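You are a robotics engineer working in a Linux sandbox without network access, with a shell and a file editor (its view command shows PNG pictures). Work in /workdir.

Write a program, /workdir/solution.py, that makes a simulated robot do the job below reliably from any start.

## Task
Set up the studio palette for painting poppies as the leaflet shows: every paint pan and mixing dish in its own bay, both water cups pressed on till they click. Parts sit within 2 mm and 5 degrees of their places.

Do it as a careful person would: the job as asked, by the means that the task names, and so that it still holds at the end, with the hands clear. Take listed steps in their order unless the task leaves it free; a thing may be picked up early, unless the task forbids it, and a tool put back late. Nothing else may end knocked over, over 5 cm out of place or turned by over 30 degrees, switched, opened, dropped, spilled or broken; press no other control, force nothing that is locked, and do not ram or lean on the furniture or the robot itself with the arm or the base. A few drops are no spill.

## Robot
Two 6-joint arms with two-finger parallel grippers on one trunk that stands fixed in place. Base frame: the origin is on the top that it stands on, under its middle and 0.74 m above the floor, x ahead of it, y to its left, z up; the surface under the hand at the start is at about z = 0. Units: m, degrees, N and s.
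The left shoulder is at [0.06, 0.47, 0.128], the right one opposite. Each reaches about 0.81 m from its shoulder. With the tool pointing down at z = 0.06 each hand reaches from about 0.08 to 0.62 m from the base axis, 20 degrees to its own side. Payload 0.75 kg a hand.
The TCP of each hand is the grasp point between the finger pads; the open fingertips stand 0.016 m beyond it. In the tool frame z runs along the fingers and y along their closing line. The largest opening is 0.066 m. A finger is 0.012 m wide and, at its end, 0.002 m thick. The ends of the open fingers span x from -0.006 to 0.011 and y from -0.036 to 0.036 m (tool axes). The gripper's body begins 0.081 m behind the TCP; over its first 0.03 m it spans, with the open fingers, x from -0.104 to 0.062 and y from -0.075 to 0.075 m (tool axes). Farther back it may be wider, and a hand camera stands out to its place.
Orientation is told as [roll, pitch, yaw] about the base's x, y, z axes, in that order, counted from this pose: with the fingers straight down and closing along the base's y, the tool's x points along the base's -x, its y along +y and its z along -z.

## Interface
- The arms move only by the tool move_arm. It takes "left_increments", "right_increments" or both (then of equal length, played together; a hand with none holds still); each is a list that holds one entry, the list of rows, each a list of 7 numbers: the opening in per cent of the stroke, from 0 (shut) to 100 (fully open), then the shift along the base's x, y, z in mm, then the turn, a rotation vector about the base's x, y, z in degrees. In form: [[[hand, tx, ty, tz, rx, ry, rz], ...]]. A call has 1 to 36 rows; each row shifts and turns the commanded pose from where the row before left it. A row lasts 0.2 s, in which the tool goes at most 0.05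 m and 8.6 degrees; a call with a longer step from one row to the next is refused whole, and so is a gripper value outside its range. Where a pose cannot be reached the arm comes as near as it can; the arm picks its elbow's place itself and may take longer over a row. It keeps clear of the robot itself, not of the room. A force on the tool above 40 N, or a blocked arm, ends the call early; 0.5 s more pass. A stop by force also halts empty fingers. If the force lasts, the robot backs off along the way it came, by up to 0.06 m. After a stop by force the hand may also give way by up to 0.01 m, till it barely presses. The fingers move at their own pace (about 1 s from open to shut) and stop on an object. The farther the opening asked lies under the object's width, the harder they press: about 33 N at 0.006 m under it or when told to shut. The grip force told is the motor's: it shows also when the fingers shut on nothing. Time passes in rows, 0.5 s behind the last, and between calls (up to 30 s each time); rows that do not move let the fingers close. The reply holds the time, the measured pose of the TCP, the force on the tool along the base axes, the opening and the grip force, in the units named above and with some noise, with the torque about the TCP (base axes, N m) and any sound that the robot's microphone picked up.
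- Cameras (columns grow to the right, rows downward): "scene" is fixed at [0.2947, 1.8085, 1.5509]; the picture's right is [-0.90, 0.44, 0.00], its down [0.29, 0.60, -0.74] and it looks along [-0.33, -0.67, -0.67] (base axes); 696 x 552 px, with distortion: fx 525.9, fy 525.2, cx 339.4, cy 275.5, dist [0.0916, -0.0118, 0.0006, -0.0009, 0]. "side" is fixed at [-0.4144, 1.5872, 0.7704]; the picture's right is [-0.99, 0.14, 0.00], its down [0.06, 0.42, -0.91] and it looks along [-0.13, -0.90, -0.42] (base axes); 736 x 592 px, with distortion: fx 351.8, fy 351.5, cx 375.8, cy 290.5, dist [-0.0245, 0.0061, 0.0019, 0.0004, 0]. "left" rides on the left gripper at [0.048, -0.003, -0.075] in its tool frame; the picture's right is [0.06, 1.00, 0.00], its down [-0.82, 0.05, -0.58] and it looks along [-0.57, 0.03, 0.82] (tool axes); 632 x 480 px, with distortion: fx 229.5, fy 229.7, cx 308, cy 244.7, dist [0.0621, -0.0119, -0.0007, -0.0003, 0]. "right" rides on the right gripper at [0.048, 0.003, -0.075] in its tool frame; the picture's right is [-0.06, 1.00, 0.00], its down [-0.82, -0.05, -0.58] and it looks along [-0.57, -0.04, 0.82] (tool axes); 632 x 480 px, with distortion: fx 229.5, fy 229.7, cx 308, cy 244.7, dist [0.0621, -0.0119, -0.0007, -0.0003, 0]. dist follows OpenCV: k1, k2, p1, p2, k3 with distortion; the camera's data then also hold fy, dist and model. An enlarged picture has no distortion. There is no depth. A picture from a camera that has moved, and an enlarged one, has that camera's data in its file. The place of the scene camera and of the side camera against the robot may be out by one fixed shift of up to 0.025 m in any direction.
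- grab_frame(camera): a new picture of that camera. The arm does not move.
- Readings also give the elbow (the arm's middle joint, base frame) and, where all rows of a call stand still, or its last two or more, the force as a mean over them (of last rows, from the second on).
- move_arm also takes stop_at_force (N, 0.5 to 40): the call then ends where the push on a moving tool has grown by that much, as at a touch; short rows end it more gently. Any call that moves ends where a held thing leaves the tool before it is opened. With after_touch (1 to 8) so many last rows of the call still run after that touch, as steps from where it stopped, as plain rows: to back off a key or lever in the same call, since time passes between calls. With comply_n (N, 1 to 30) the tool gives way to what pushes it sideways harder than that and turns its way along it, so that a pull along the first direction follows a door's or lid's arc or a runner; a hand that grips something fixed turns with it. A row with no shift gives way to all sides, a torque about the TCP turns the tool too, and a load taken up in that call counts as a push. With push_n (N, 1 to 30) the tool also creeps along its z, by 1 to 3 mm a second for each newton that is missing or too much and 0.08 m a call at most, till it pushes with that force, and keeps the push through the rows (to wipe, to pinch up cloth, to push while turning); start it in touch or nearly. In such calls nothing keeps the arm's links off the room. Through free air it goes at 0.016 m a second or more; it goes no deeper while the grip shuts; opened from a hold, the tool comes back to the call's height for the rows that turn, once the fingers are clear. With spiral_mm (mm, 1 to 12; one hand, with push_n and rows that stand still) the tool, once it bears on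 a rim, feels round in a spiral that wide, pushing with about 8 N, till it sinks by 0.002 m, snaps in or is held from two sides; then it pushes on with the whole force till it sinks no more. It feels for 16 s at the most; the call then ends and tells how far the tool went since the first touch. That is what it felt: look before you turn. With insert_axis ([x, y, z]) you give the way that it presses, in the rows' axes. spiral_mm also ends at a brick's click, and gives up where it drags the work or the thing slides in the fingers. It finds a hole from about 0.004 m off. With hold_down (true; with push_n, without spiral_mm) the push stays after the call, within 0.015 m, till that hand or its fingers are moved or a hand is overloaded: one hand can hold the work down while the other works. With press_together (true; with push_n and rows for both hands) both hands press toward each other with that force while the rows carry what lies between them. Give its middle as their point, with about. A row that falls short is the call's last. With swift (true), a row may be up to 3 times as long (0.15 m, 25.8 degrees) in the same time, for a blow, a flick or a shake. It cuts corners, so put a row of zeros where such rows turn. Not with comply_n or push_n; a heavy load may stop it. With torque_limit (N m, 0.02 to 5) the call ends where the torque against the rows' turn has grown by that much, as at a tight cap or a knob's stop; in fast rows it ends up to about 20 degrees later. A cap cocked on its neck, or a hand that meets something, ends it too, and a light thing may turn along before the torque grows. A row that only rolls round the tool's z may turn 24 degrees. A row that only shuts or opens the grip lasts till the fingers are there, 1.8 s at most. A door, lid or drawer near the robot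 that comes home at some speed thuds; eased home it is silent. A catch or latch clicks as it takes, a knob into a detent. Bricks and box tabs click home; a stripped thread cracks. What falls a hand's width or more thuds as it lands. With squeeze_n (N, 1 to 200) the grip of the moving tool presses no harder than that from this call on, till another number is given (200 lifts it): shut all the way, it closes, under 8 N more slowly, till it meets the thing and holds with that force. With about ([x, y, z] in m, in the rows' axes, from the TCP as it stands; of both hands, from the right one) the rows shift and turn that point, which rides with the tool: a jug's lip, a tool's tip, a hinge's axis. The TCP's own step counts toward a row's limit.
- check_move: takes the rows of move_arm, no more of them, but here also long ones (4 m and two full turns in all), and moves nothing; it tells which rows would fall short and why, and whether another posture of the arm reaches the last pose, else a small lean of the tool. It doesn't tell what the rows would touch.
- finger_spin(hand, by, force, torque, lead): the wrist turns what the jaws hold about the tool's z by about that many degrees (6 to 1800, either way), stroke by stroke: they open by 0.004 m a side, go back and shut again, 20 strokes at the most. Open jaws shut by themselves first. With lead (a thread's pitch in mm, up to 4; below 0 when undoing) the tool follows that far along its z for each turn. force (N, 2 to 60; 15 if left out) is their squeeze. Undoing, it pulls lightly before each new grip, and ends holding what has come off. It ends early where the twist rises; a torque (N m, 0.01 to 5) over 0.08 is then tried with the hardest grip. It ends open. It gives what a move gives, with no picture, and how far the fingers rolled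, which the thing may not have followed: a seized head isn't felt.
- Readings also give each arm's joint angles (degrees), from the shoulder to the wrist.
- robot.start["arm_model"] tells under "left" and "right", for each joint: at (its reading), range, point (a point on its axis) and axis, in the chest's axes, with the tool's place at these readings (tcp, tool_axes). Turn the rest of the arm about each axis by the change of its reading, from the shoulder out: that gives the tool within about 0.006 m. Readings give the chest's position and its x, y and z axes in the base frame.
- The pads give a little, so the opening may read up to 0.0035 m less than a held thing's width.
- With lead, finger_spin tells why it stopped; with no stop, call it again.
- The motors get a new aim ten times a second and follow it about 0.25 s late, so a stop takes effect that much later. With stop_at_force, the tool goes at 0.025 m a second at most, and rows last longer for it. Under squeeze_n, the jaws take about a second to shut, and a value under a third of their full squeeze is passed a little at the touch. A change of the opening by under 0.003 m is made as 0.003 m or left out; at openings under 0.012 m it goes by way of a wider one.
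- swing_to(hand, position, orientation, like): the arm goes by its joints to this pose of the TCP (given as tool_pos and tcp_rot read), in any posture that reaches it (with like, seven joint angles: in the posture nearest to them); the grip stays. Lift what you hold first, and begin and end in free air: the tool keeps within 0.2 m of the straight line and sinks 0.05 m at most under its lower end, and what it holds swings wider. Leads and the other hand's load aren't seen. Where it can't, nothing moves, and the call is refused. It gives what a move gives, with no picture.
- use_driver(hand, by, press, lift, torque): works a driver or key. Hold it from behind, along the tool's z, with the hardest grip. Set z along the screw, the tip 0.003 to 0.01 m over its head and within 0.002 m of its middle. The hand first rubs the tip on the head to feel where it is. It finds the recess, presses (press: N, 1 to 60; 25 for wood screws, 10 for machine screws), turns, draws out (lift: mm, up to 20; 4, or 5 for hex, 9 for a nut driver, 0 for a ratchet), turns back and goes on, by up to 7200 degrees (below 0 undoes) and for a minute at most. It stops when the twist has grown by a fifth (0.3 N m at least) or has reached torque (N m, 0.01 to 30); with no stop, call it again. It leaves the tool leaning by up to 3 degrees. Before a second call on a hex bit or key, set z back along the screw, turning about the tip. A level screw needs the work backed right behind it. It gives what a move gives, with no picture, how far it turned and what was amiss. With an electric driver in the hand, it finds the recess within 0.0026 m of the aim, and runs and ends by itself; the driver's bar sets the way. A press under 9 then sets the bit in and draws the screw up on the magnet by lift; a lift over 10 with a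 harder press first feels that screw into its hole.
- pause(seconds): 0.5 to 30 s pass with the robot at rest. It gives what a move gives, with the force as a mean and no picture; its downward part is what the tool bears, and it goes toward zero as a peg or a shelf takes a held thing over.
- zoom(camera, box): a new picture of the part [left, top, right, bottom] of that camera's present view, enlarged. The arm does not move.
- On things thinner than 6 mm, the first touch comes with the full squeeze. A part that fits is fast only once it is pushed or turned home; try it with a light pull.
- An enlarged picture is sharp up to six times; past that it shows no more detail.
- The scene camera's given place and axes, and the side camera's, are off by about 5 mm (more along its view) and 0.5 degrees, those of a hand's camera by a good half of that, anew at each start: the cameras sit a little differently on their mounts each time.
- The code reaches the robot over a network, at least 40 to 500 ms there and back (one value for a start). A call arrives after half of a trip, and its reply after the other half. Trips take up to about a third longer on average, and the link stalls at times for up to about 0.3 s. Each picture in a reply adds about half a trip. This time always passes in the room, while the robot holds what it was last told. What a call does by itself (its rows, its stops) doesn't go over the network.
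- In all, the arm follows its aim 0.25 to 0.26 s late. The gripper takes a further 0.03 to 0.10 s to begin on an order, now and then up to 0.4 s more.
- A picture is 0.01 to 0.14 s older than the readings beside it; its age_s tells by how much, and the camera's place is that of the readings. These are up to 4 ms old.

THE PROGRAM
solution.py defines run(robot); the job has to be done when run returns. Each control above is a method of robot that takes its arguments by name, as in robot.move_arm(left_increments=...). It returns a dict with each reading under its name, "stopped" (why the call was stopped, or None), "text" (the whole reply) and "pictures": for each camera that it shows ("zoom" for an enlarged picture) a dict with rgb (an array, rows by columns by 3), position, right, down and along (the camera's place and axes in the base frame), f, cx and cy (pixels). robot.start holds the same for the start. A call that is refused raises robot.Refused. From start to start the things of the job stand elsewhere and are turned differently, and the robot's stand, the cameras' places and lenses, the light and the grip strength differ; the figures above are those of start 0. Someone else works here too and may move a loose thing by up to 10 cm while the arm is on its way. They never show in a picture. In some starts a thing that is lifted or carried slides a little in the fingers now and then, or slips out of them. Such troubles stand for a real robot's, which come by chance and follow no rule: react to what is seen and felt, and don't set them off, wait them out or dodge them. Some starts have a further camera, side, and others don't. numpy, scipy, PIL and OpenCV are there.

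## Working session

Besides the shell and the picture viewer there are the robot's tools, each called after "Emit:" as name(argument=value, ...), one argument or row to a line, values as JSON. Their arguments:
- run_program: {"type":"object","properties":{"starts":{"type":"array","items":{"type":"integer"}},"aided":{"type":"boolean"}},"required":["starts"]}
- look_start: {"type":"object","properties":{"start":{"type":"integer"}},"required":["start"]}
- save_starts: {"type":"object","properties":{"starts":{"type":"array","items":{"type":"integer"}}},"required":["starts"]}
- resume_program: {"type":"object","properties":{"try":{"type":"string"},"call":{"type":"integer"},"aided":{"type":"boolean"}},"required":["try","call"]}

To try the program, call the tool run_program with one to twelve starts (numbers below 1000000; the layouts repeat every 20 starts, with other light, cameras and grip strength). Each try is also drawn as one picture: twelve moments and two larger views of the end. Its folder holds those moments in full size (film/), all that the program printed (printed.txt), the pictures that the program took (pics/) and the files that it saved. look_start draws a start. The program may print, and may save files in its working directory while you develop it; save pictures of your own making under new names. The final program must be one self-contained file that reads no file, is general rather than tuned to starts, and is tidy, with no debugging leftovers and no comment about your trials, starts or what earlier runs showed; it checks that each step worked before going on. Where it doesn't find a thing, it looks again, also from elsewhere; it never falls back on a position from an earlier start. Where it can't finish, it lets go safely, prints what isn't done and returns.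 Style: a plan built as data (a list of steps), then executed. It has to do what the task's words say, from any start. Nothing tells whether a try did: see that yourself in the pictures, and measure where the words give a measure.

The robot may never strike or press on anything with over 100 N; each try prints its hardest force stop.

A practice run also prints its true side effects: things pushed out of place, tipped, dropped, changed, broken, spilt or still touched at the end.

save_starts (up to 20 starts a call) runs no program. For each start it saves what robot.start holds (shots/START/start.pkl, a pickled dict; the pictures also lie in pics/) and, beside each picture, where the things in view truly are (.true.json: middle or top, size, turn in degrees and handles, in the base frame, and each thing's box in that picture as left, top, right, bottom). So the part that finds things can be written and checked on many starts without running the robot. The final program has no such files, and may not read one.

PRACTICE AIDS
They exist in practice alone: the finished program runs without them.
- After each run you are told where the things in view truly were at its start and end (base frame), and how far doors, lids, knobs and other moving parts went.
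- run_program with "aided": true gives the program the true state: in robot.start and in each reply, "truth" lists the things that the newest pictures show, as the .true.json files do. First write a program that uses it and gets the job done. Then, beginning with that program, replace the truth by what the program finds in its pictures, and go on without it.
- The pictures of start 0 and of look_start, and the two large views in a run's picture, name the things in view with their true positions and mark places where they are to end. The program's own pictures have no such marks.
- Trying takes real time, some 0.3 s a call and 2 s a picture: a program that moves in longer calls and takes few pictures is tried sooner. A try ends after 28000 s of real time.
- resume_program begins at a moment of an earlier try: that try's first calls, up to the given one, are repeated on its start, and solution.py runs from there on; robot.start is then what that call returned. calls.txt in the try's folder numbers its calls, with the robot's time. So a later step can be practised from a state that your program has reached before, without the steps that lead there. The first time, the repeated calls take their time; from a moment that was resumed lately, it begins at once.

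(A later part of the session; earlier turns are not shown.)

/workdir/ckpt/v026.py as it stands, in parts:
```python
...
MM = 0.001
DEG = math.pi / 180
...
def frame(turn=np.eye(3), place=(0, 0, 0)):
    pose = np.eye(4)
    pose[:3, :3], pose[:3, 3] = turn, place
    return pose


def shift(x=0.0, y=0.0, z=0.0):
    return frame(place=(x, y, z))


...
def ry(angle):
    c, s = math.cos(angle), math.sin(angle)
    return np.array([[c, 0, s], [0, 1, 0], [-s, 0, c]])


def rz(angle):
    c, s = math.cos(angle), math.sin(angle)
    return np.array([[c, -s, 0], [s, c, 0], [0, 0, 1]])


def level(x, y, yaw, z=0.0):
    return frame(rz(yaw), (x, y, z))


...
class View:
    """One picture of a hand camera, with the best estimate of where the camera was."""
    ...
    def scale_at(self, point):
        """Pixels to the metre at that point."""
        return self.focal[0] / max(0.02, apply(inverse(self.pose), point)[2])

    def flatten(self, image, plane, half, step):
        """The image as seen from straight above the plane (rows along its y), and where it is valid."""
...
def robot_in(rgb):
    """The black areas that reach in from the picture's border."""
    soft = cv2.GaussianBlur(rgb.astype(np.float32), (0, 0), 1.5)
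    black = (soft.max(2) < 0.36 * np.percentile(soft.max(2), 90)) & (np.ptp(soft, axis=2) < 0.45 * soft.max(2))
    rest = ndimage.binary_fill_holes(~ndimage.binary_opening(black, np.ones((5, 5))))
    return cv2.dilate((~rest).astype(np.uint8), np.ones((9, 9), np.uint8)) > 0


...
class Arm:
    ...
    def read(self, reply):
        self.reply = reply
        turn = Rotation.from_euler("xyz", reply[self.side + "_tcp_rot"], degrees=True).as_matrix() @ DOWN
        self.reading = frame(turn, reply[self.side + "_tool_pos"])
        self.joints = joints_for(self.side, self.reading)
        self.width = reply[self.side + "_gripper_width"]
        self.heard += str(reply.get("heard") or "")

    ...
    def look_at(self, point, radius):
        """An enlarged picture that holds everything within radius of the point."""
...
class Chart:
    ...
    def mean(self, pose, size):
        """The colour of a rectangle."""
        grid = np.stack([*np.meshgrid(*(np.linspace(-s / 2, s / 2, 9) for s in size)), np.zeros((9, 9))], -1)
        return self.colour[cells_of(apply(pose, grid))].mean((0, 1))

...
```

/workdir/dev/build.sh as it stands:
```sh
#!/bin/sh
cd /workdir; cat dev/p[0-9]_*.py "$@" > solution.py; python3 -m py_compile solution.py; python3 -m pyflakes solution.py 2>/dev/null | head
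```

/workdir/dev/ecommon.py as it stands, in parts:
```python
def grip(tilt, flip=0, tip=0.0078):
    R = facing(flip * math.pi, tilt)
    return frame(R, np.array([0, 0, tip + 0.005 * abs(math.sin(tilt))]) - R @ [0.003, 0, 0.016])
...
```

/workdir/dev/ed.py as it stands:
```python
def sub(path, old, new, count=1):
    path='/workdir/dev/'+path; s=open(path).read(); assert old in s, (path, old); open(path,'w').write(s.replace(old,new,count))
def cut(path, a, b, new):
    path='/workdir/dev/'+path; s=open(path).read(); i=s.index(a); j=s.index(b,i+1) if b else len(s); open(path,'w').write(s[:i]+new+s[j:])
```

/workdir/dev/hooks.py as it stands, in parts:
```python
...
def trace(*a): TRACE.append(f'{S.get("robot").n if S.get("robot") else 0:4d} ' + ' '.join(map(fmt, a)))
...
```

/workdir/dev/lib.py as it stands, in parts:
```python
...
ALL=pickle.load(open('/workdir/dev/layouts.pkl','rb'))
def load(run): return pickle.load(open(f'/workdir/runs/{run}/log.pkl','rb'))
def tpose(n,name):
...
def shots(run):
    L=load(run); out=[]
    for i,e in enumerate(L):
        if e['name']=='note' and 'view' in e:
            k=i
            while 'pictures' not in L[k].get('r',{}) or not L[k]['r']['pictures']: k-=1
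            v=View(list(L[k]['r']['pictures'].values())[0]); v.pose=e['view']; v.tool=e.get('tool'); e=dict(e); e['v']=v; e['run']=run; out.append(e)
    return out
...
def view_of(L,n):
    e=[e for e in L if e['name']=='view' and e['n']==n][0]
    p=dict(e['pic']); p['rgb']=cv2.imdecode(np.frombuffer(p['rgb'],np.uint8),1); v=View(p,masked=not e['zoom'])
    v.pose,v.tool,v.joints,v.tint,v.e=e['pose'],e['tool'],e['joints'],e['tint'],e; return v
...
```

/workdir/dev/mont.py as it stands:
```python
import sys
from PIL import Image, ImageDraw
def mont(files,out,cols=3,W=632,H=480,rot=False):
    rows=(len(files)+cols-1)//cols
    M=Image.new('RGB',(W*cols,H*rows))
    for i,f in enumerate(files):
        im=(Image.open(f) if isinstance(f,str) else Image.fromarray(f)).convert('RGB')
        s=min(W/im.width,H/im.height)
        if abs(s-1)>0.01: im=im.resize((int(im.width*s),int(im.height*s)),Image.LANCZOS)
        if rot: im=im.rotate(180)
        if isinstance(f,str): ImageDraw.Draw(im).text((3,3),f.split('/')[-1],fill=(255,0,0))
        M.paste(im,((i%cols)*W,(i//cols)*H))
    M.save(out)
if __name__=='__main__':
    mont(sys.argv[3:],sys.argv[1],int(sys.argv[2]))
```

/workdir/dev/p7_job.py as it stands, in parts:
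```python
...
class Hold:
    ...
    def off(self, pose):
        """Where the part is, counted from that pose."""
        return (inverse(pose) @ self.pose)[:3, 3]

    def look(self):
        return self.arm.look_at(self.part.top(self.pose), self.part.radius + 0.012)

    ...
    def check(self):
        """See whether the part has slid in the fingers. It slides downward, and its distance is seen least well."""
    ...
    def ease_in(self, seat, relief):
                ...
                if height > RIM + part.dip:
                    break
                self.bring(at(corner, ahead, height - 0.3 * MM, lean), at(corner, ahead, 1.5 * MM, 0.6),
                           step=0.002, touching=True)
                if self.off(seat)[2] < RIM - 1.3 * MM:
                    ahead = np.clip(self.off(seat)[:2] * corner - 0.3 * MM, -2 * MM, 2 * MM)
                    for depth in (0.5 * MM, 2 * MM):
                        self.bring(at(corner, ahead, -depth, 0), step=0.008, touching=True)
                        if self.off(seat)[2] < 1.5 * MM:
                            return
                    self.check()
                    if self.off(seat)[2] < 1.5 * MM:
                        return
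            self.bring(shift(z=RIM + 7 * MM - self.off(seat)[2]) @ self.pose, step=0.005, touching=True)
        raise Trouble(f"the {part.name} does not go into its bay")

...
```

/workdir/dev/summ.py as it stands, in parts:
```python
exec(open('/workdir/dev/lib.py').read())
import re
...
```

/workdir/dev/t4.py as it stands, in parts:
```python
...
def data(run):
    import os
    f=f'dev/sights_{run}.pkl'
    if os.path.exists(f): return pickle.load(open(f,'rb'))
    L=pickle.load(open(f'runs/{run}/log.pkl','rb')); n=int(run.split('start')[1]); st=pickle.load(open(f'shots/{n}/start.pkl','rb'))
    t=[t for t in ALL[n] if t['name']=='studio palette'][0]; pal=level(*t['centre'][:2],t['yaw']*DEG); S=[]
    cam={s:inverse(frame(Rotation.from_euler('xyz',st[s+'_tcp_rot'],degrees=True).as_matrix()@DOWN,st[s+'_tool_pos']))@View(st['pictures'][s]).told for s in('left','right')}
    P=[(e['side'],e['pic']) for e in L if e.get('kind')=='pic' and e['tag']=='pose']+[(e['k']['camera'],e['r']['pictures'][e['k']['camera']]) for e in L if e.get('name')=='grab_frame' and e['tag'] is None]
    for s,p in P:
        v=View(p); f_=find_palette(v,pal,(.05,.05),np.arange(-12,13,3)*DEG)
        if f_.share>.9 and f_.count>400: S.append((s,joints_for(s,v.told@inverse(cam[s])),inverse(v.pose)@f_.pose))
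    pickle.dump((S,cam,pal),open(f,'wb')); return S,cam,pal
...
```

```bash
cd /workdir; cat > dev/leaf.py <<'E'
exec(open('/workdir/dev/lib.py').read())
ims=[]
for n in range(20):
    ts=[t for t in ALL[n] if 'leaflet' in t['name']]
    st=pickle.load(open(f'shots/{n}/start.pkl','rb'))
    V=[View(st['pictures'][k],masked=False) for k in ('left','right')]
    runs=[d for d in sorted(glob.glob('runs/0[12]*_start*')) if int(d.split('start')[1])%20==n and os.path.exists(d+'/log.pkl')]
    for d in runs[::-1]:
        L=load(os.path.basename(d)); ns=[e['n'] for e in L if e['name']=='view' and not e['zoom']][:30]
        if len(ns)>20:
            V+=[view_of(L,k) for k in ns]; break
    print(n,len(V),[(t['name'],t['centre'],t['yaw']) for t in ts])
    for t in ts[:1]:
        P=level(*t['centre'][:2],(t['yaw']+90)*DEG)@shift(-0.0965)@frame(ry(-(90-27)*DEG))@shift(0.15)@frame(rz(-90*DEG))
        best=None
        for v in V:
            v.clear=~robot_in(v.rgb)
            f,ok=v.flatten(v.rgb.astype(np.float32),P,(0.21,0.15),0.001)
            s=ok.mean()*v.scale_at(P[:3,3])**.3
            if best is None or s>best[0]: best=(s,f*ok[...,None])
        im=np.ascontiguousarray(best[1][::-1].clip(0,255).astype(np.uint8)); cv2.putText(im,str(n),(5,20),0,.7,(255,0,0),2); ims.append(im)
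mont(ims,'v/a.png',4,W=421,H=301)
E
python3 dev/leaf.py
```

```text
0 32 [('palette leaflet', [0.635, 0.029, 0.133], -89.0)]
1 32 [('palette leaflet', [0.642, -0.015, 0.133], -90.0)]
2 32 []
3 32 [('palette leaflet', [0.642, -0.011, 0.133], -92.0)]
4 32 [('palette leaflet', [0.647, -0.059, 0.133], -90.0)]
5 32 [('palette leaflet', [0.653, -0.011, 0.133], -90.0)]
6 32 [('palette leaflet', [0.642, -0.015, 0.133], -90.0)]
7 32 []
8 32 [('palette leaflet', [0.593, -0.034, 0.133], -89.0)]
9 32 [('palette leaflet', [0.545, -0.083, 0.133], -90.0)]
10 32 [('palette leaflet', [0.642, -0.015, 0.133], -90.0)]
11 2 [('palette leaflet', [0.634, 0.06, 0.133], -92.0)]
12 2 [('palette leaflet', [0.638, 0.027, 0.133], -88.0)]
13 2 [('palette leaflet', [0.645, 0.009, 0.133], -88.0)]
14 32 [('palette leaflet', [0.648, -0.019, 0.133], -90.0)]
15 2 [('palette leaflet', [0.633, 0.051, 0.133], -91.0)]
16 2 [('palette leaflet', [0.64, -0.014, 0.133], -90.0)]
17 32 [('palette leaflet', [0.642, -0.065, 0.133], -90.0)]
18 32 [('palette leaflet', [0.637, -0.06, 0.133], -90.0)]
19 32 []
```

View /workdir/v/a.png

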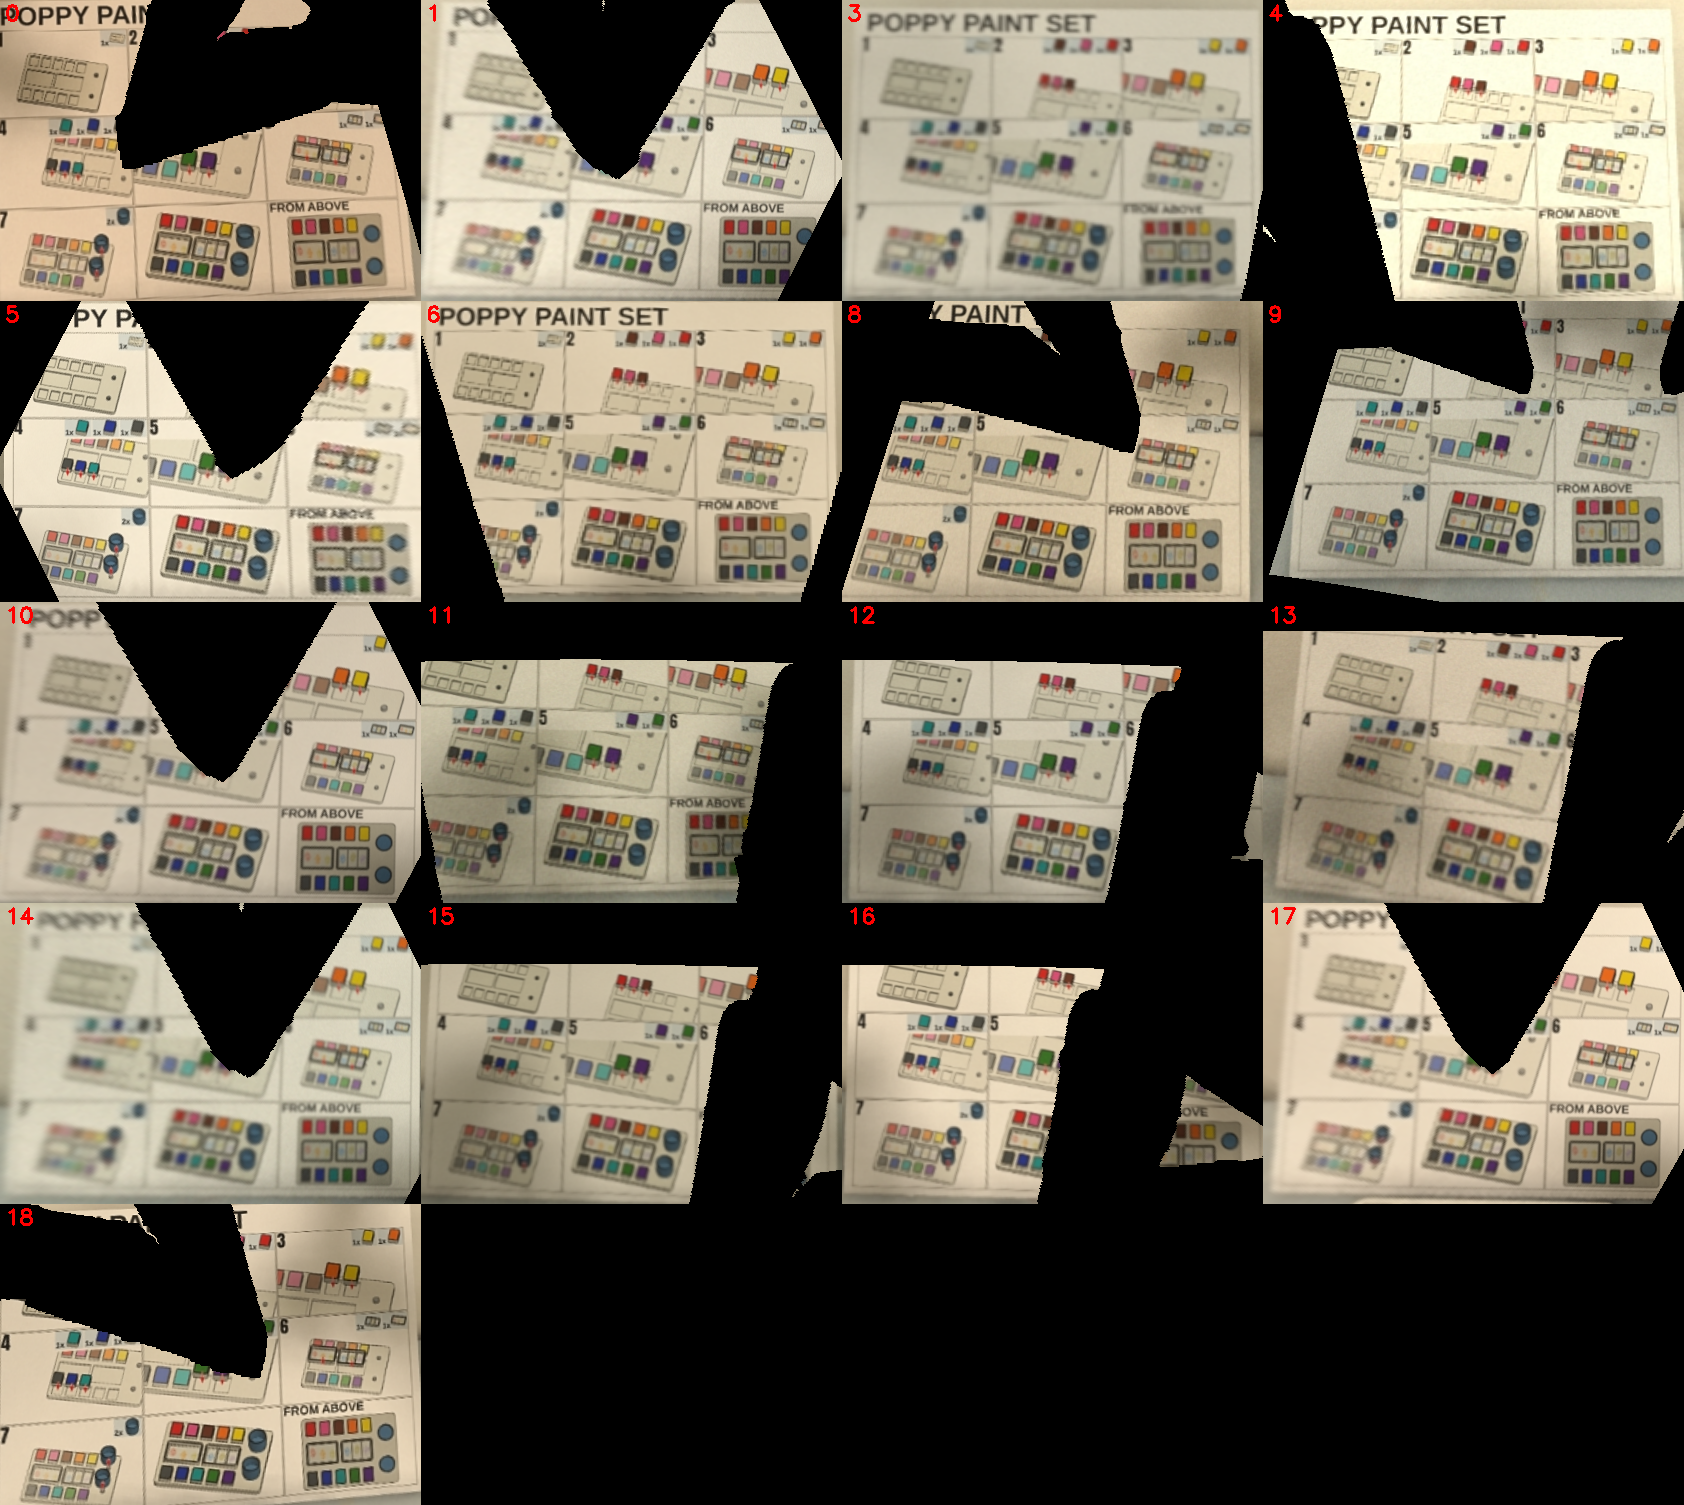

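```bash
cd /workdir; python3 - <<'E'
exec(open('/workdir/dev/lib.py').read())
ims=[]
for n in (2,7,19):
    print(n,[(t['name'],t['centre'],t['size'],t['yaw']) for t in ALL[n] if not any(k in t['name'] for k in ('pan','dish','cup'))])
    st=pickle.load(open(f'shots/{n}/start.pkl','rb'))
    ims+=[st['pictures'][k]['rgb'] for k in ('scene','left','right')]
mont(ims,'v/a.png',3,W=480,H=370)
E
```

```text
2 [('studio palette', [0.425, -0.256, 0.01], [0.246, 0.176, 0.02], -92.0), ('long poppy stem', [0.446, 0.336, 0.093], [0.016, 0.032, 0.174], -90.0)]
7 [('studio palette', [0.388, 0.071, 0.01], [0.246, 0.176, 0.02], -178.0), ('medium poppy stem', [0.446, 0.452, 0.076], [0.016, 0.032, 0.139], -90.0)]
19 [('studio palette', [0.364, 0.007, 0.01], [0.246, 0.176, 0.02], 179.0), ('medium poppy stem', [0.446, 0.452, 0.076], [0.016, 0.032, 0.139], -90.0)]
```

View /workdir/v/a.png

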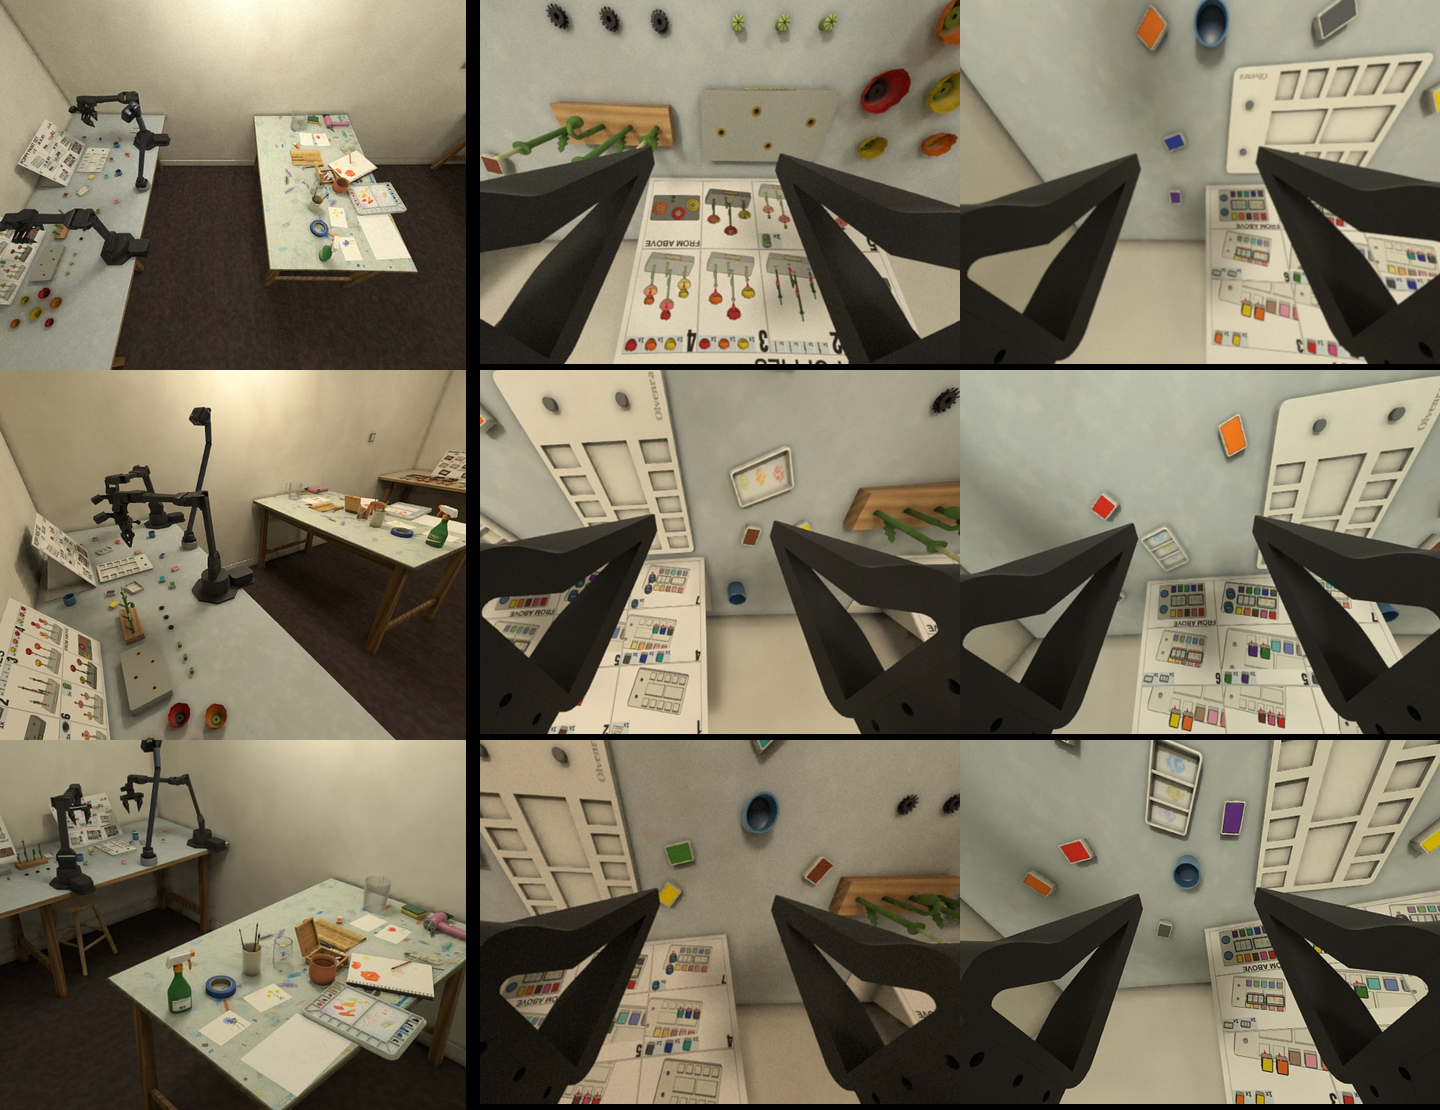

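```bash
cd /workdir; python3 - <<'E'
exec(open('/workdir/dev/ed.py').read())
sub('p7_job.py','''    def look(self):
        return self.arm.look_at(self.part.top''','''    def landed(self, seat):
        """Whether the part is on the floor of its bay, or as near to it as fingers that hold it low allow."""
        return self.off(seat)[2] < max(1.5 * MM, (self.grip.tool @ self.inside)[2, 3] - 0.5 * MM)

    def look(self):
        return self.arm.look_at(self.part.top''')
sub('p7_job.py','''                        if self.off(seat)[2] < 1.5 * MM:
                            return
                    self.check()
                    if self.off(seat)[2] < 1.5 * MM:
                        return''','''                        if self.landed(seat):
                            return
                    self.check()
                    if self.landed(seat):
                        return''')
E
sh dev/build.sh dev/hooks.py
```

```text
(no output)
```

Emit:
run_program(
  starts=[60,61,62,63,66],
  aided=true,
)

```text
start 60: the program ran to its end; ended at 1011 s after 401 calls; force stops 0; side effects: none; picture: runs/028_start60/film.png
truly, at the start (base frame, m): studio palette middle [0.383, 0.02, 0.01], turned -2.0 degrees; scarlet paint pan middle [0.199, -0.344, 0.008], turned -144.0 degrees; rose paint pan middle [0.302, 0.255, 0.008], turned 39.0 degrees; sienna paint pan middle [0.296, 0.326, 0.008], turned 23.0 degrees; orange paint pan middle [0.244, -0.195, 0.008], turned -149.0 degrees; lemon paint pan middle [0.272, -0.11, 0.008], turned -76.0 degrees; grey paint pan middle [0.483, -0.426, 0.008], turned -149.0 degrees; ultramarine paint pan middle [0.438, -0.232, 0.008], turned 16.0 degrees; turquoise paint pan middle [0.2, 0.058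, 0.008], turned -175.0 degrees; sap green paint pan middle [0.397, 0.176, 0.008], turned 149.0 degrees; violet paint pan middle [0.3, -0.171, 0.008], turned 82.0 degrees; plain mixing dish middle [0.414, 0.266, 0.008], turned 44.0 degrees; divided mixing dish middle [0.514, -0.333, 0.008], turned -85.0 degrees; clip-on water cup middle [0.442, 0.38, 0.019], turned 118.0 degrees; clip-on water cup middle [0.371, -0.144, 0.019], turned 65.0 degrees; palette leaflet middle [0.635, 0.029, 0.133], turned -89.0 degrees
truly, at the end (base frame, m): studio palette middle [0.383, 0.019, 0.01], turned -2.0 degrees; scarlet paint pan middle [0.286, 0.085, 0.015], turned 178.0 degrees; rose paint pan middle [0.323, 0.084, 0.015], turned -2.0 degrees; sienna paint pan middle [0.358, 0.083, 0.015], turned -2.0 degrees; orange paint pan middle [0.395, 0.081, 0.015], turned 178.0 degrees; lemon paint pan middle [0.43, 0.079, 0.015], turned -2.0 degrees; grey paint pan middle [0.281, -0.039, 0.015], turned 178.0 degrees; ultramarine paint pan middle [0.317, -0.04, 0.015], turned -2.0 degrees; turquoise paint pan middle [0.354, -0.042, 0.015], turned 178.0 degrees; sap green paint pan middle [0.39, -0.043, 0.015], turned -2.0 degrees; violet paint pan middle [0.426, -0.044, 0.015], turned -2.0 degrees; plain mixing dish middle [0.312, 0.022, 0.015], turned -2.0 degrees; divided mixing dish middle [0.4, 0.019, 0.015], turned -3.0 degrees; clip-on water cup middle [0.479, 0.056, 0.032], turned 27.0 degrees; clip-on water cup middle [0.476, -0.024, 0.032], turned 62.0 degrees; medium poppy stem middle [0.446, 0.452, 0.076], turned -90.0 degrees
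Trouble: the fingers did not close on the turquoise pan
 248   found turquoise pan 5 [193.9 120.1 8.0] 5.25 0.00  true [0.204, 0.116, 0.008] yaw -176.0 tilt 0
 401 END seated 14 pics 134 t 1011.30 real 649.39 MB 538 cpu 73.94

start 61: the program ran to its end; ended at 1101 s after 439 calls; force stops 0; side effects: none; picture: runs/028_start61/film.png
truly, at the start (base frame, m): studio palette middle [0.432, -0.019, 0.01], turned -87.0 degrees; scarlet paint pan middle [0.209, -0.094, 0.008], turned 166.0 degrees; rose paint pan middle [0.476, 0.372, 0.008], turned -17.0 degrees; sienna paint pan middle [0.451, 0.17, 0.008], turned 7.0 degrees; orange paint pan middle [0.309, -0.221, 0.008], turned -81.0 degrees; lemon paint pan middle [0.373, 0.195, 0.008], turned -18.0 degrees; grey paint pan middle [0.126, -0.214, 0.008], turned 96.0 degrees; ultramarine paint pan middle [0.269, -0.072, 0.008], turned -38.0 degrees; turquoise paint pan middle [0.28, 0.009, 0.008], turned 20.0 degrees; sap green paint pan middle [0.22, 0.064, 0.008], turned -20.0 degrees; violet paint pan middle [0.288, -0.281, 0.008], turned -157.0 degrees; plain mixing dish middle [0.563, 0.298, 0.008], turned 14.0 degrees; divided mixing dish middle [0.315, -0.398, 0.008], turned -3.0 degrees; clip-on water cup middle [0.165, 0.179, 0.019], turned -143.0 degrees; clip-on water cup middle [0.474, -0.25, 0.019], turned -4.0 degrees; palette leaflet middle [0.642, -0.015, 0.133], turned -90.0 degrees
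truly, at the end (base frame, m): studio palette middle [0.433, -0.019, 0.01], turned -88.0 degrees; scarlet paint pan middle [0.49, 0.083, 0.015], turned -87.0 degrees; rose paint pan middle [0.492, 0.046, 0.015], turned 92.0 degrees; sienna paint pan middle [0.494, 0.011, 0.015], turned -88.0 degrees; orange paint pan middle [0.495, -0.025, 0.015], turned 93.0 degrees; lemon paint pan middle [0.497, -0.061, 0.015], turned 92.0 degrees; grey paint pan middle [0.367, 0.077, 0.015], turned -88.0 degrees; ultramarine paint pan middle [0.368, 0.041, 0.015], turned -88.0 degrees; turquoise paint pan middle [0.37, 0.005, 0.015], turned 92.0 degrees; sap green paint pan middle [0.371, -0.031, 0.015], turned -88.0 degrees; violet paint pan middle [0.373, -0.066, 0.015], turned 92.0 degrees; plain mixing dish middle [0.43, 0.052, 0.015], turned -88.0 degrees; divided mixing dish middle [0.434, -0.036, 0.015], turned -88.0 degrees; clip-on water cup middle [0.397, -0.116, 0.032], turned -140.0 degrees; clip-on water cup middle [0.477, -0.112, 0.032], turned 73.0 degrees; medium poppy stem middle [0.446, 0.452, 0.076], turned -90.0 degrees
Trouble: the fingers did not close on the turquoise pan
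 264   found turquoise pan 5 [255.9 93.8 8.0] 19.46 0.00  true [0.258, 0.095, 0.008] yaw 20.0 tilt 0
 439 END seated 14 pics 135 t 1101.40 real 707.53 MB 534 cpu 73.84

start 62: the program ran to its end; ended at 888 s after 424 calls; force stops 0; side effects: none; picture: runs/028_start62/film.png
truly, at the start (base frame, m): studio palette middle [0.425, -0.256, 0.01], turned -92.0 degrees; scarlet paint pan middle [0.184, -0.313, 0.008], turned 74.0 degrees; rose paint pan middle [0.165, 0.128, 0.008], turned 117.0 degrees; sienna paint pan middle [0.519, 0.07, 0.008], turned 72.0 degrees; orange paint pan middle [0.283, -0.486, 0.008], turned 42.0 degrees; lemon paint pan middle [0.395, -0.088, 0.008], turned 128.0 degrees; grey paint pan middle [0.295, -0.26, 0.008], turned -150.0 degrees; ultramarine paint pan middle [0.437, -0.479, 0.008], turned -162.0 degrees; turquoise paint pan middle [0.29, -0.095, 0.008], turned 43.0 degrees; sap green paint pan middle [0.266, 0.204, 0.008], turned -179.0 degrees; violet paint pan middle [0.571, -0.497, 0.008], turned 87.0 degrees; plain mixing dish middle [0.418, 0.031, 0.008], turned 59.0 degrees; divided mixing dish middle [0.173, -0.595, 0.008], turned 179.0 degrees; clip-on water cup middle [0.202, -0.121, 0.019], turned -12.0 degrees; clip-on water cup middle [0.286, -0.408, 0.019], turned -43.0 degrees; medium poppy stem middle [0.446, 0.252, 0.076], turned -90.0 degrees
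truly, at the end (base frame, m): studio palette middle [0.423, -0.257, 0.01], turned -91.0 degrees; scarlet paint pan middle [0.487, -0.16, 0.015], turned 89.0 degrees; rose paint pan middle [0.487, -0.196, 0.015], turned 89.0 degrees; sienna paint pan middle [0.485, -0.232, 0.015], turned 89.0 degrees; orange paint pan middle [0.485, -0.267, 0.015], turned 89.0 degrees; lemon paint pan middle [0.484, -0.304, 0.015], turned -91.0 degrees; grey paint pan middle [0.363, -0.157, 0.015], turned 89.0 degrees; ultramarine paint pan middle [0.363, -0.193, 0.015], turned 89.0 degrees; turquoise paint pan middle [0.362, -0.229, 0.015], turned -91.0 degrees; sap green paint pan middle [0.361, -0.265, 0.015], turned 89.0 degrees; violet paint pan middle [0.361, -0.301, 0.015], turned 89.0 degrees; plain mixing dish middle [0.425, -0.186, 0.015], turned -91.0 degrees; divided mixing dish middle [0.422, -0.275, 0.015], turned -91.0 degrees; clip-on water cup middle [0.381, -0.351, 0.032], turned -30.0 degrees; clip-on water cup middle [0.461, -0.353, 0.032], turned -150.0 degrees; long poppy stem middle [0.446, 0.336, 0.093], turned -90.0 degrees
Trouble: the plain dish does not go into its bay
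 424 END seated 14 pics 136 t 887.80 real 634.73 MB 470 cpu 68.06

start 63: the program ran to its end; ended at 879 s after 365 calls; force stops 0; side effects: none; picture: runs/028_start63/film.png
truly, at the start (base frame, m): studio palette middle [0.195, -0.014, 0.01], turned -170.0 degrees; scarlet paint pan middle [0.287, -0.343, 0.008], turned -169.0 degrees; rose paint pan middle [0.471, -0.021, 0.008], turned 9.0 degrees; sienna paint pan middle [0.453, 0.126, 0.008], turned -10.0 degrees; orange paint pan middle [0.385, 0.012, 0.008], turned 136.0 degrees; lemon paint pan middle [0.496, 0.215, 0.008], turned -148.0 degrees; grey paint pan middle [0.49, -0.142, 0.008], turned -148.0 degrees; ultramarine paint pan middle [0.411, -0.266, 0.008], turned 173.0 degrees; turquoise paint pan middle [0.134, 0.199, 0.008], turned -45.0 degrees; sap green paint pan middle [0.228, 0.177, 0.008], turned -129.0 degrees; violet paint pan middle [0.284, -0.435, 0.008], turned 123.0 degrees; plain mixing dish middle [0.346, 0.367, 0.008], turned -20.0 degrees; divided mixing dish middle [0.512, -0.293, 0.008], turned 164.0 degrees; clip-on water cup middle [0.411, -0.097, 0.019], turned 9.0 degrees; clip-on water cup middle [0.354, -0.193, 0.019], turned -55.0 degrees; medium poppy stem middle [0.446, 0.452, 0.076], turned -90.0 degrees
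truly, at the end (base frame, m): studio palette middle [0.195, -0.014, 0.01], turned -170.0 degrees; scarlet paint pan middle [0.304, -0.057, 0.015], turned 10.0 degrees; rose paint pan middle [0.268, -0.064, 0.015], turned 10.0 degrees; sienna paint pan middle [0.233, -0.071, 0.015], turned 10.0 degrees; orange paint pan middle [0.197, -0.077, 0.015], turned -170.0 degrees; lemon paint pan middle [0.162, -0.083, 0.015], turned 10.0 degrees; grey paint pan middle [0.282, 0.064, 0.015], turned 10.0 degrees; ultramarine paint pan middle [0.246, 0.058, 0.015], turned -170.0 degrees; turquoise paint pan middle [0.211, 0.052, 0.015], turned 10.0 degrees; sap green paint pan middle [0.176, 0.046, 0.015], turned 10.0 degrees; violet paint pan middle [0.14, 0.04, 0.015], turned 10.0 degrees; plain mixing dish middle [0.266, -0.002, 0.015], turned -170.0 degrees; divided mixing dish middle [0.178, -0.017, 0.015], turned -170.0 degrees; clip-on water cup middle [0.095, 0.009, 0.032], turned -57.0 degrees; clip-on water cup middle [0.108, -0.07, 0.032], turned -76.0 degrees; medium poppy stem middle [0.446, 0.452, 0.076], turned -90.0 degrees
 365 END seated 14 pics 124 t 878.70 real 594.50 MB 532 cpu 60.23

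start 66: the program ran to its end; ended at 1033 s after 384 calls; force stops 0; side effects: none; picture: runs/028_start66/film.png
truly, at the start (base frame, m): studio palette middle [0.309, 0.02, 0.01], turned -2.0 degrees; scarlet paint pan middle [0.329, -0.165, 0.008], turned 46.0 degrees; rose paint pan middle [0.454, 0.371, 0.008], turned -101.0 degrees; sienna paint pan middle [0.193, 0.261, 0.008], turned 97.0 degrees; orange paint pan middle [0.402, -0.245, 0.008], turned -84.0 degrees; lemon paint pan middle [0.238, 0.169, 0.008], turned 146.0 degrees; grey paint pan middle [0.147, -0.326, 0.008], turned -175.0 degrees; ultramarine paint pan middle [0.189, -0.153, 0.008], turned -139.0 degrees; turquoise paint pan middle [0.35, 0.352, 0.008], turned 124.0 degrees; sap green paint pan middle [0.449, 0.296, 0.008], turned -11.0 degrees; violet paint pan middle [0.332, -0.229, 0.008], turned 130.0 degrees; plain mixing dish middle [0.458, 0.194, 0.008], turned -1.0 degrees; divided mixing dish middle [0.509, -0.351, 0.008], turned 137.0 degrees; clip-on water cup middle [0.608, 0.266, 0.019], turned 155.0 degrees; clip-on water cup middle [0.145, -0.22, 0.019], turned 140.0 degrees; palette leaflet middle [0.642, -0.015, 0.133], turned -90.0 degrees
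truly, at the end (base frame, m): studio palette middle [0.309, 0.02, 0.01], turned -2.0 degrees; scarlet paint pan middle [0.212, 0.086, 0.015], turned 178.0 degrees; rose paint pan middle [0.248, 0.085, 0.015], turned -2.0 degrees; sienna paint pan middle [0.284, 0.083, 0.015], turned -2.0 degrees; orange paint pan middle [0.321, 0.082, 0.015], turned 178.0 degrees; lemon paint pan middle [0.357, 0.08, 0.015], turned -2.0 degrees; grey paint pan middle [0.208, -0.037, 0.015], turned 178.0 degrees; ultramarine paint pan middle [0.244, -0.04, 0.015], turned 178.0 degrees; turquoise paint pan middle [0.28, -0.041, 0.015], turned 178.0 degrees; sap green paint pan middle [0.315, -0.042, 0.015], turned -2.0 degrees; violet paint pan middle [0.352, -0.043, 0.015], turned -2.0 degrees; plain mixing dish middle [0.238, 0.023, 0.015], turned -2.0 degrees; divided mixing dish middle [0.327, 0.02, 0.015], turned -2.0 degrees; clip-on water cup middle [0.406, 0.057, 0.032], turned -146.0 degrees; clip-on water cup middle [0.403, -0.023, 0.032], turned 4.0 degrees; medium poppy stem middle [0.446, 0.452, 0.076], turned -90.0 degrees
 384 END seated 14 pics 126 t 1032.70 real 653.83 MB 532 cpu 60.46
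```

```bash
cd /workdir; python3 dev/summ.py 028; n=$(grep -n "TROUBLE the plain dish" runs/028_start62/trace.txt | cut -d: -f1); sed -n "$((n-36)),$((n+14))p" runs/028_start62/trace.txt | cut -c1-150
```

```text
028_start60 L0 OK 1.2 slid [-3.1, 1.4] F 27 brings 444254444444422 click ['8', '8'] miss 2 rest 2.77 [' the fingers did not close on the turquo']
028_start61 L1 OK 1.8 slid [] F 29 brings 7444244C4444482 click ['18', '13'] miss 2 rest 1.17 [' the fingers did not close on the turquo']
028_start62 L2 OK 1.3 slid [] F 25 brings 54244A444244R422 click ['8', '18'] miss 3 rest 2.75 [' the plain dish does not go into its bay']
028_start63 L3 OK 1.1 slid [-3.5, -2.6, 1.0] F 27 brings 44444444444422 click ['8', '18'] miss 2 rest 2.41 []
028_start66 L6 OK 1.5 slid [] F 27 brings 44444447444822 click ['18', '13'] miss 0 rest 1.6 []
 310    fit plain dish 263 0.69 [-0.2 0.7 0.9 0.1 -0.2 -0.7]
 310    fit plain dish 261 0.69 [-1.1 0.1 1.0 0.1 -0.0 -0.0]
 310   held [2.1 -0.2 2.0 0.0 -0.5 -0.6] w 55.20
 313    fit plain dish 263 0.72 [-0.4 0.0 0.4 -0.0 -0.0 0.1]
 313    fit plain dish 263 0.79 [-0.0 0.1 0.1 -0.1 -0.5 0.2]
 314    palette 395 0.75 [-0.1 -0.1 0.4 -0.0 0.0 0.1]
 315    bring [0.8 0.2 0.2] [-0.2 0.1 0.0] z 13.90 F [13.8 11.7 -3.0]
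 315    settle True [0.3 -0.9 0.2]
 316    bring [-0.1 1.2 1.3] [0.2 -0.0 0.2] z 5.37 F [2.8 3.5 7.6]
 317    bring [-2.5 2.6 3.4] [0.9 0.6 -0.2] z 5.04 F [-6.2 -5.6 2.3]
 318    bring [-2.6 2.4 1.7] [0.6 0.7 -0.3] z 3.36 F [5.5 5.1 3.9]
 319    bring [0.4 -0.2 2.3] [0.1 -0.1 0.1] z 1.76 F [-11.3 -9.6 4.1]
 320    bring [0.3 -0.3 3.6] [-0.0 -0.1 0.2] z 1.65 F [-11.4 -9.7 7.4]
 321    fit plain dish 263 0.73 [-0.3 0.1 0.1 -0.1 -0.0 0.1]
 321    fit plain dish 263 0.77 [-0.2 0.1 0.1 -0.1 -0.1 0.1]
 322    bring [-3.6 3.0 3.1] [0.7 0.5 -0.2] z 4.83 F [14.5 12.9 -1.7]
 323    bring [0.0 0.1 -0.4] [0.1 -0.0 0.1] z 12.60 F [1.6 0.4 -7.5]
 324    bring [-0.5 -0.8 -0.2] [0.2 0.0 0.3] z 13.56 F [-11.8 -9.8 -1.1]
 324    settle True [-0.9 0.6 -0.1]
 325    bring [0.1 -0.7 1.3] [-0.1 -0.1 0.1] z 5.31 F [-11.4 -8.0 5.4]
 326    bring [-1.6 -2.5 0.6] [-0.0 -0.0 0.1] z 2.29 F [5.7 6.7 8.4]
 327    bring [0.1 1.1 2.4] [0.2 0.1 -0.2] z 1.92 F [9.6 8.3 -2.4]
 328    bring [0.2 1.0 3.8] [0.3 -0.0 -0.2] z 1.77 F [0.1 0.0 10.6]
 329    fit plain dish 263 0.64 [-0.6 0.0 0.6 -0.1 -0.0 0.0]
 329    fit plain dish 263 0.76 [-0.2 0.1 0.2 -0.1 -0.5 0.1]
 330    bring [-3.1 -3.1 1.0] [0.1 0.0 -0.2] z 2.69 F [-14.2 -9.7 3.5]
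 331    bring [0.6 0.5 2.0] [-0.1 -0.1 -0.2] z 1.51 F [8.4 8.1 6.8]
 332    bring [0.6 0.5 3.6] [0.2 0.0 -0.2] z 1.63 F [-6.3 -5.1 8.9]
 333    fit plain dish 263 0.63 [-0.7 -0.0 0.6 -0.1 -0.0 0.0]
 333    fit plain dish 263 0.74 [-0.2 0.0 0.2 -0.0 -0.5 -0.0]
 334    bring [-4.2 -4.7 0.8] [0.1 -0.1 -0.1] z 2.62 F [-12.6 -8.5 0.7]
 335    bring [0.4 0.6 2.1] [0.0 0.0 -0.2] z 1.60 F [8.0 6.2 -0.2]
 336    bring [0.3 0.5 3.6] [0.3 0.1 -0.2] z 1.65 F [-6.0 -4.9 8.0]
 337    fit plain dish 263 0.66 [-0.7 0.0 0.6 -0.1 -0.0 -0.0]
 337    fit plain dish 263 0.77 [-0.2 0.0 0.2 -0.0 -0.5 -0.0]
 338    bring [0.5 -0.1 -0.3] [0.0 -0.1 0.2] z 12.65 F [3.3 3.1 -7.7]
 338 TROUBLE the plain dish does not go into its bay
 341    fit plain dish 263 0.67 [-0.7 -0.1 0.6 -0.0 -0.0 0.1]
 341    fit plain dish 263 0.76 [-0.1 0.0 0.2 -0.0 -0.5 0.1]
 342    palette 393 0.74 [0.7 -1.2 0.3 -0.0 0.0 0.5]
 343    bring [0.7 1.1 0.8] [0.1 -0.1 -0.1] z 14.53 F [13.2 11.6 -2.9]
 343    settle True [1.0 -0.8 0.8]
 344    bring [1.1 0.1 1.0] [0.3 0.1 -0.1] z 4.98 F [0.7 2.2 6.8]
 345    bring [-1.4 1.6 1.6] [0.7 0.6 -0.4] z 3.21 F [-6.7 -7.1 0.3]
 346    bring [-0.0 -0.0 2.0] [-0.0 0.1 0.2] z 1.53 F [-11.9 -9.7 4.6]
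 347    bring [-0.0 -0.0 3.5] [-0.0 0.1 0.2] z 1.53 F [-7.1 -7.3 8.6]
 348    fit plain dish 263 0.60 [-0.9 0.0 0.9 -0.0 -0.0 -0.0]
 348    fit plain dish 263 0.74 [-0.2 0.1 0.2 -0.0 -0.7 0.0]
 349    bring [-2.5 2.7 2.1] [0.8 0.4 -0.2] z 3.77 F [14.8 13.1 -5.1]
 350    bring [-0.1 -0.5 1.9] [-0.0 0.1 0.2] z 1.43 F [-11.4 -9.9 4.5]
 353    palette 493 0.75 [-0.2 -1.1 0.5 0.0 0.0 0.0]
```

```bash
cd /workdir; python3 - <<'E'
import glob,re,numpy as np
rows=[]
for d in sorted(glob.glob('runs/02[4-8]*')):
    tr=open(d+'/trace.txt').read().split('\n'); sunk=0; name=''; last=None; zs=[]
    for l in tr:
        if ' grip ' in l or 'END' in l or 'seats' in l:
            if zs and 'cup' not in name: rows.append((d[5:],name,round(sunk,1),zs,bad))
            zs=[]; bad=False; name=' '.join(l.split()[2:4]) if ' grip ' in l else ''
            if 'water' in name: name+=' cup'
        if ' held [' in l: sunk=float(l.split('[')[1].split()[2])
        if 'SLID' in l: sunk+=float(l.split('[')[1].split()[2])
        if 'does not lie' in l: bad=True
        if ' bring ' in l:
            e=float(l.split('[')[1].split(']')[0].split()[2]); z=float(l.split(' z ')[1].split()[0]); tgt=z-e
            if tgt<-0.2 and tgt>-2.5: zs.append(round(z,1))
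first=np.array([r[3][-1] for r in rows]); s=np.array([r[2] for r in rows])
print(len(rows),np.percentile(first,[0,5,25,50,75,95,100]))
for lo,hi in((-9,-1),(-1,0),(0,1),(1,2),(2,3),(3,9)): k=(s>=lo)&(s<hi); print(lo,hi,k.sum(),np.percentile(first[k],[0,25,50,75,100]).round(1))
for r in rows:
    if len(r[3])>1 or r[4]: print(r[0],r[1],r[2],r[3][:10],r[4])
E
```

```text
264 [-1.7 -0.6 -0.3  0.1  0.4  1.2  2.4]
-9 -1 13 [-0.7 -0.5 -0.1  0.3  1.1]
-1 0 69 [-1.7 -0.3  0.   0.2  1.4]
0 1 115 [-0.9 -0.3  0.   0.3  1.6]
1 2 51 [-0.6 -0.   0.3  0.6  1.4]
2 3 13 [-0.1  0.3  0.9  1.5  1.7]
3 9 3 [0.7 1.4 2.  2.2 2.4]
024_start42 rose pan -0.8 [4.1, 4.1, -1.7] False
024_start42 plain dish 2.8 [1.9, 1.7, 1.5, 1.6, 2.0, 1.5] False
024_start42 divided dish -0.2 [3.7, 2.4, 1.9, 1.4] False
024_start44 grey pan -2.3 [2.7, 2.6, 2.9, 2.8, 2.8, 2.6, 2.4, 2.4, 2.0, 2.0] False
024_start57 rose pan -0.5 [2.8, -0.4] False
024_start57 plain dish 0.6 [2.6, 2.5, 0.1] False
024_start59 lemon pan -2.3 [3.1, 2.6, 3.0, 2.8, 3.0, 2.9, 0.3] False
024_start59 divided dish 0.5 [5.7, 5.1, 0.1] False
025_start48 divided dish 0.0 [1.8, 1.9, 2.0, 2.0, 1.9, 1.6] False
025_start49 orange pan 5.2 [2.2, 2.0, 1.9, 1.8, 2.1, 2.0] False
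026_start45 lemon pan -0.0 [4.1, 4.0, -0.3] False
026_start45 divided dish 0.8 [5.4, 5.2, 4.8, 4.7, -0.5] False
026_start50 orange pan -0.0 [4.8, 4.6, 4.3, -0.4] False
026_start50 divided dish 0.0 [3.7, 2.8, -0.1] False
026_start54 scarlet pan -0.2 [4.5, 4.4, 0.1] False
026_start54 divided dish 0.1 [3.9, 0.5] False
027_start10 scarlet pan 1.5 [2.0, -0.3] False
027_start44 grey pan -0.9 [3.7, 3.7, -0.0] False
027_start47 orange pan 3.6 [2.2, 2.2, 2.4, 2.2, 2.3, 2.2, 2.7, 2.6, 2.6, 2.4] False
027_start47 lemon pan 0.1 [4.8, 5.0, 0.5] False
027_start47 sap green 0.2 [4.1, 4.0, -0.3] False
027_start47 divided dish -0.8 [3.8, 3.5, 3.4, 1.3] True
028_start61 scarlet pan 1.1 [4.3, 4.3, -0.2] False
028_start61 ultramarine pan 0.1 [4.5, 4.5, -0.1] False
028_start62 plain dish 2.0 [1.8, 1.6, 1.9, 1.8, 1.5, 1.6, 1.6, 1.6, 1.5, 1.5] False
028_start66 turquoise pan -0.0 [4.2, 3.2, -0.8] False
028_start66 divided dish 1.5 [4.1, 4.0, 0.3] False
```

```bash
cd /workdir; python3 - <<'E'
exec(open('/workdir/dev/ed.py').read())
sub('p7_job.py','max(1.5 * MM, (self.grip.tool @ self.inside)[2, 3] - 0.5 * MM)','2 * MM + 0.4 * max(0, (self.grip.tool @ self.inside)[2, 3])')
E
sh dev/build.sh dev/hooks.py; grep -h "MISS" runs/028*/trace.txt | cut -c1-140
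```

```text
  86    MISS right [-1.9 -1.0 -5.3] [0.2 0.2 0.6 -0.1 -0.4 0.3]
 377    MISS right [-1.0 -1.5 -4.6] [-0.0 0.1 0.6 -0.1 -0.3 -0.2]
 151    MISS right [0.2 -0.4 -4.4] [0.0 0.2 0.4 -0.1 -0.5 0.1]
 186    MISS right [0.3 -2.0 -3.5] [-0.2 -0.1 0.8 0.1 -0.5 -0.0]
  56    MISS left [-0.7 -0.6 4.1] [-0.1 -0.3 -0.1 -0.0 -0.2 0.0]
 103    MISS right [1.1 1.7 4.9] [-0.1 0.2 -1.4 -0.1 0.9 0.0]
 158    MISS right [-2.3 -1.4 -3.9] [0.0 0.1 0.6 -0.2 -0.2 -0.1]
 134    MISS left [-0.5 1.2 3.8] [0.0 -0.3 -0.1 -0.0 0.5 0.1]
 141    MISS left [-1.6 0.8 -4.3] [-0.1 0.1 0.7 -0.2 -0.5 0.0]
```

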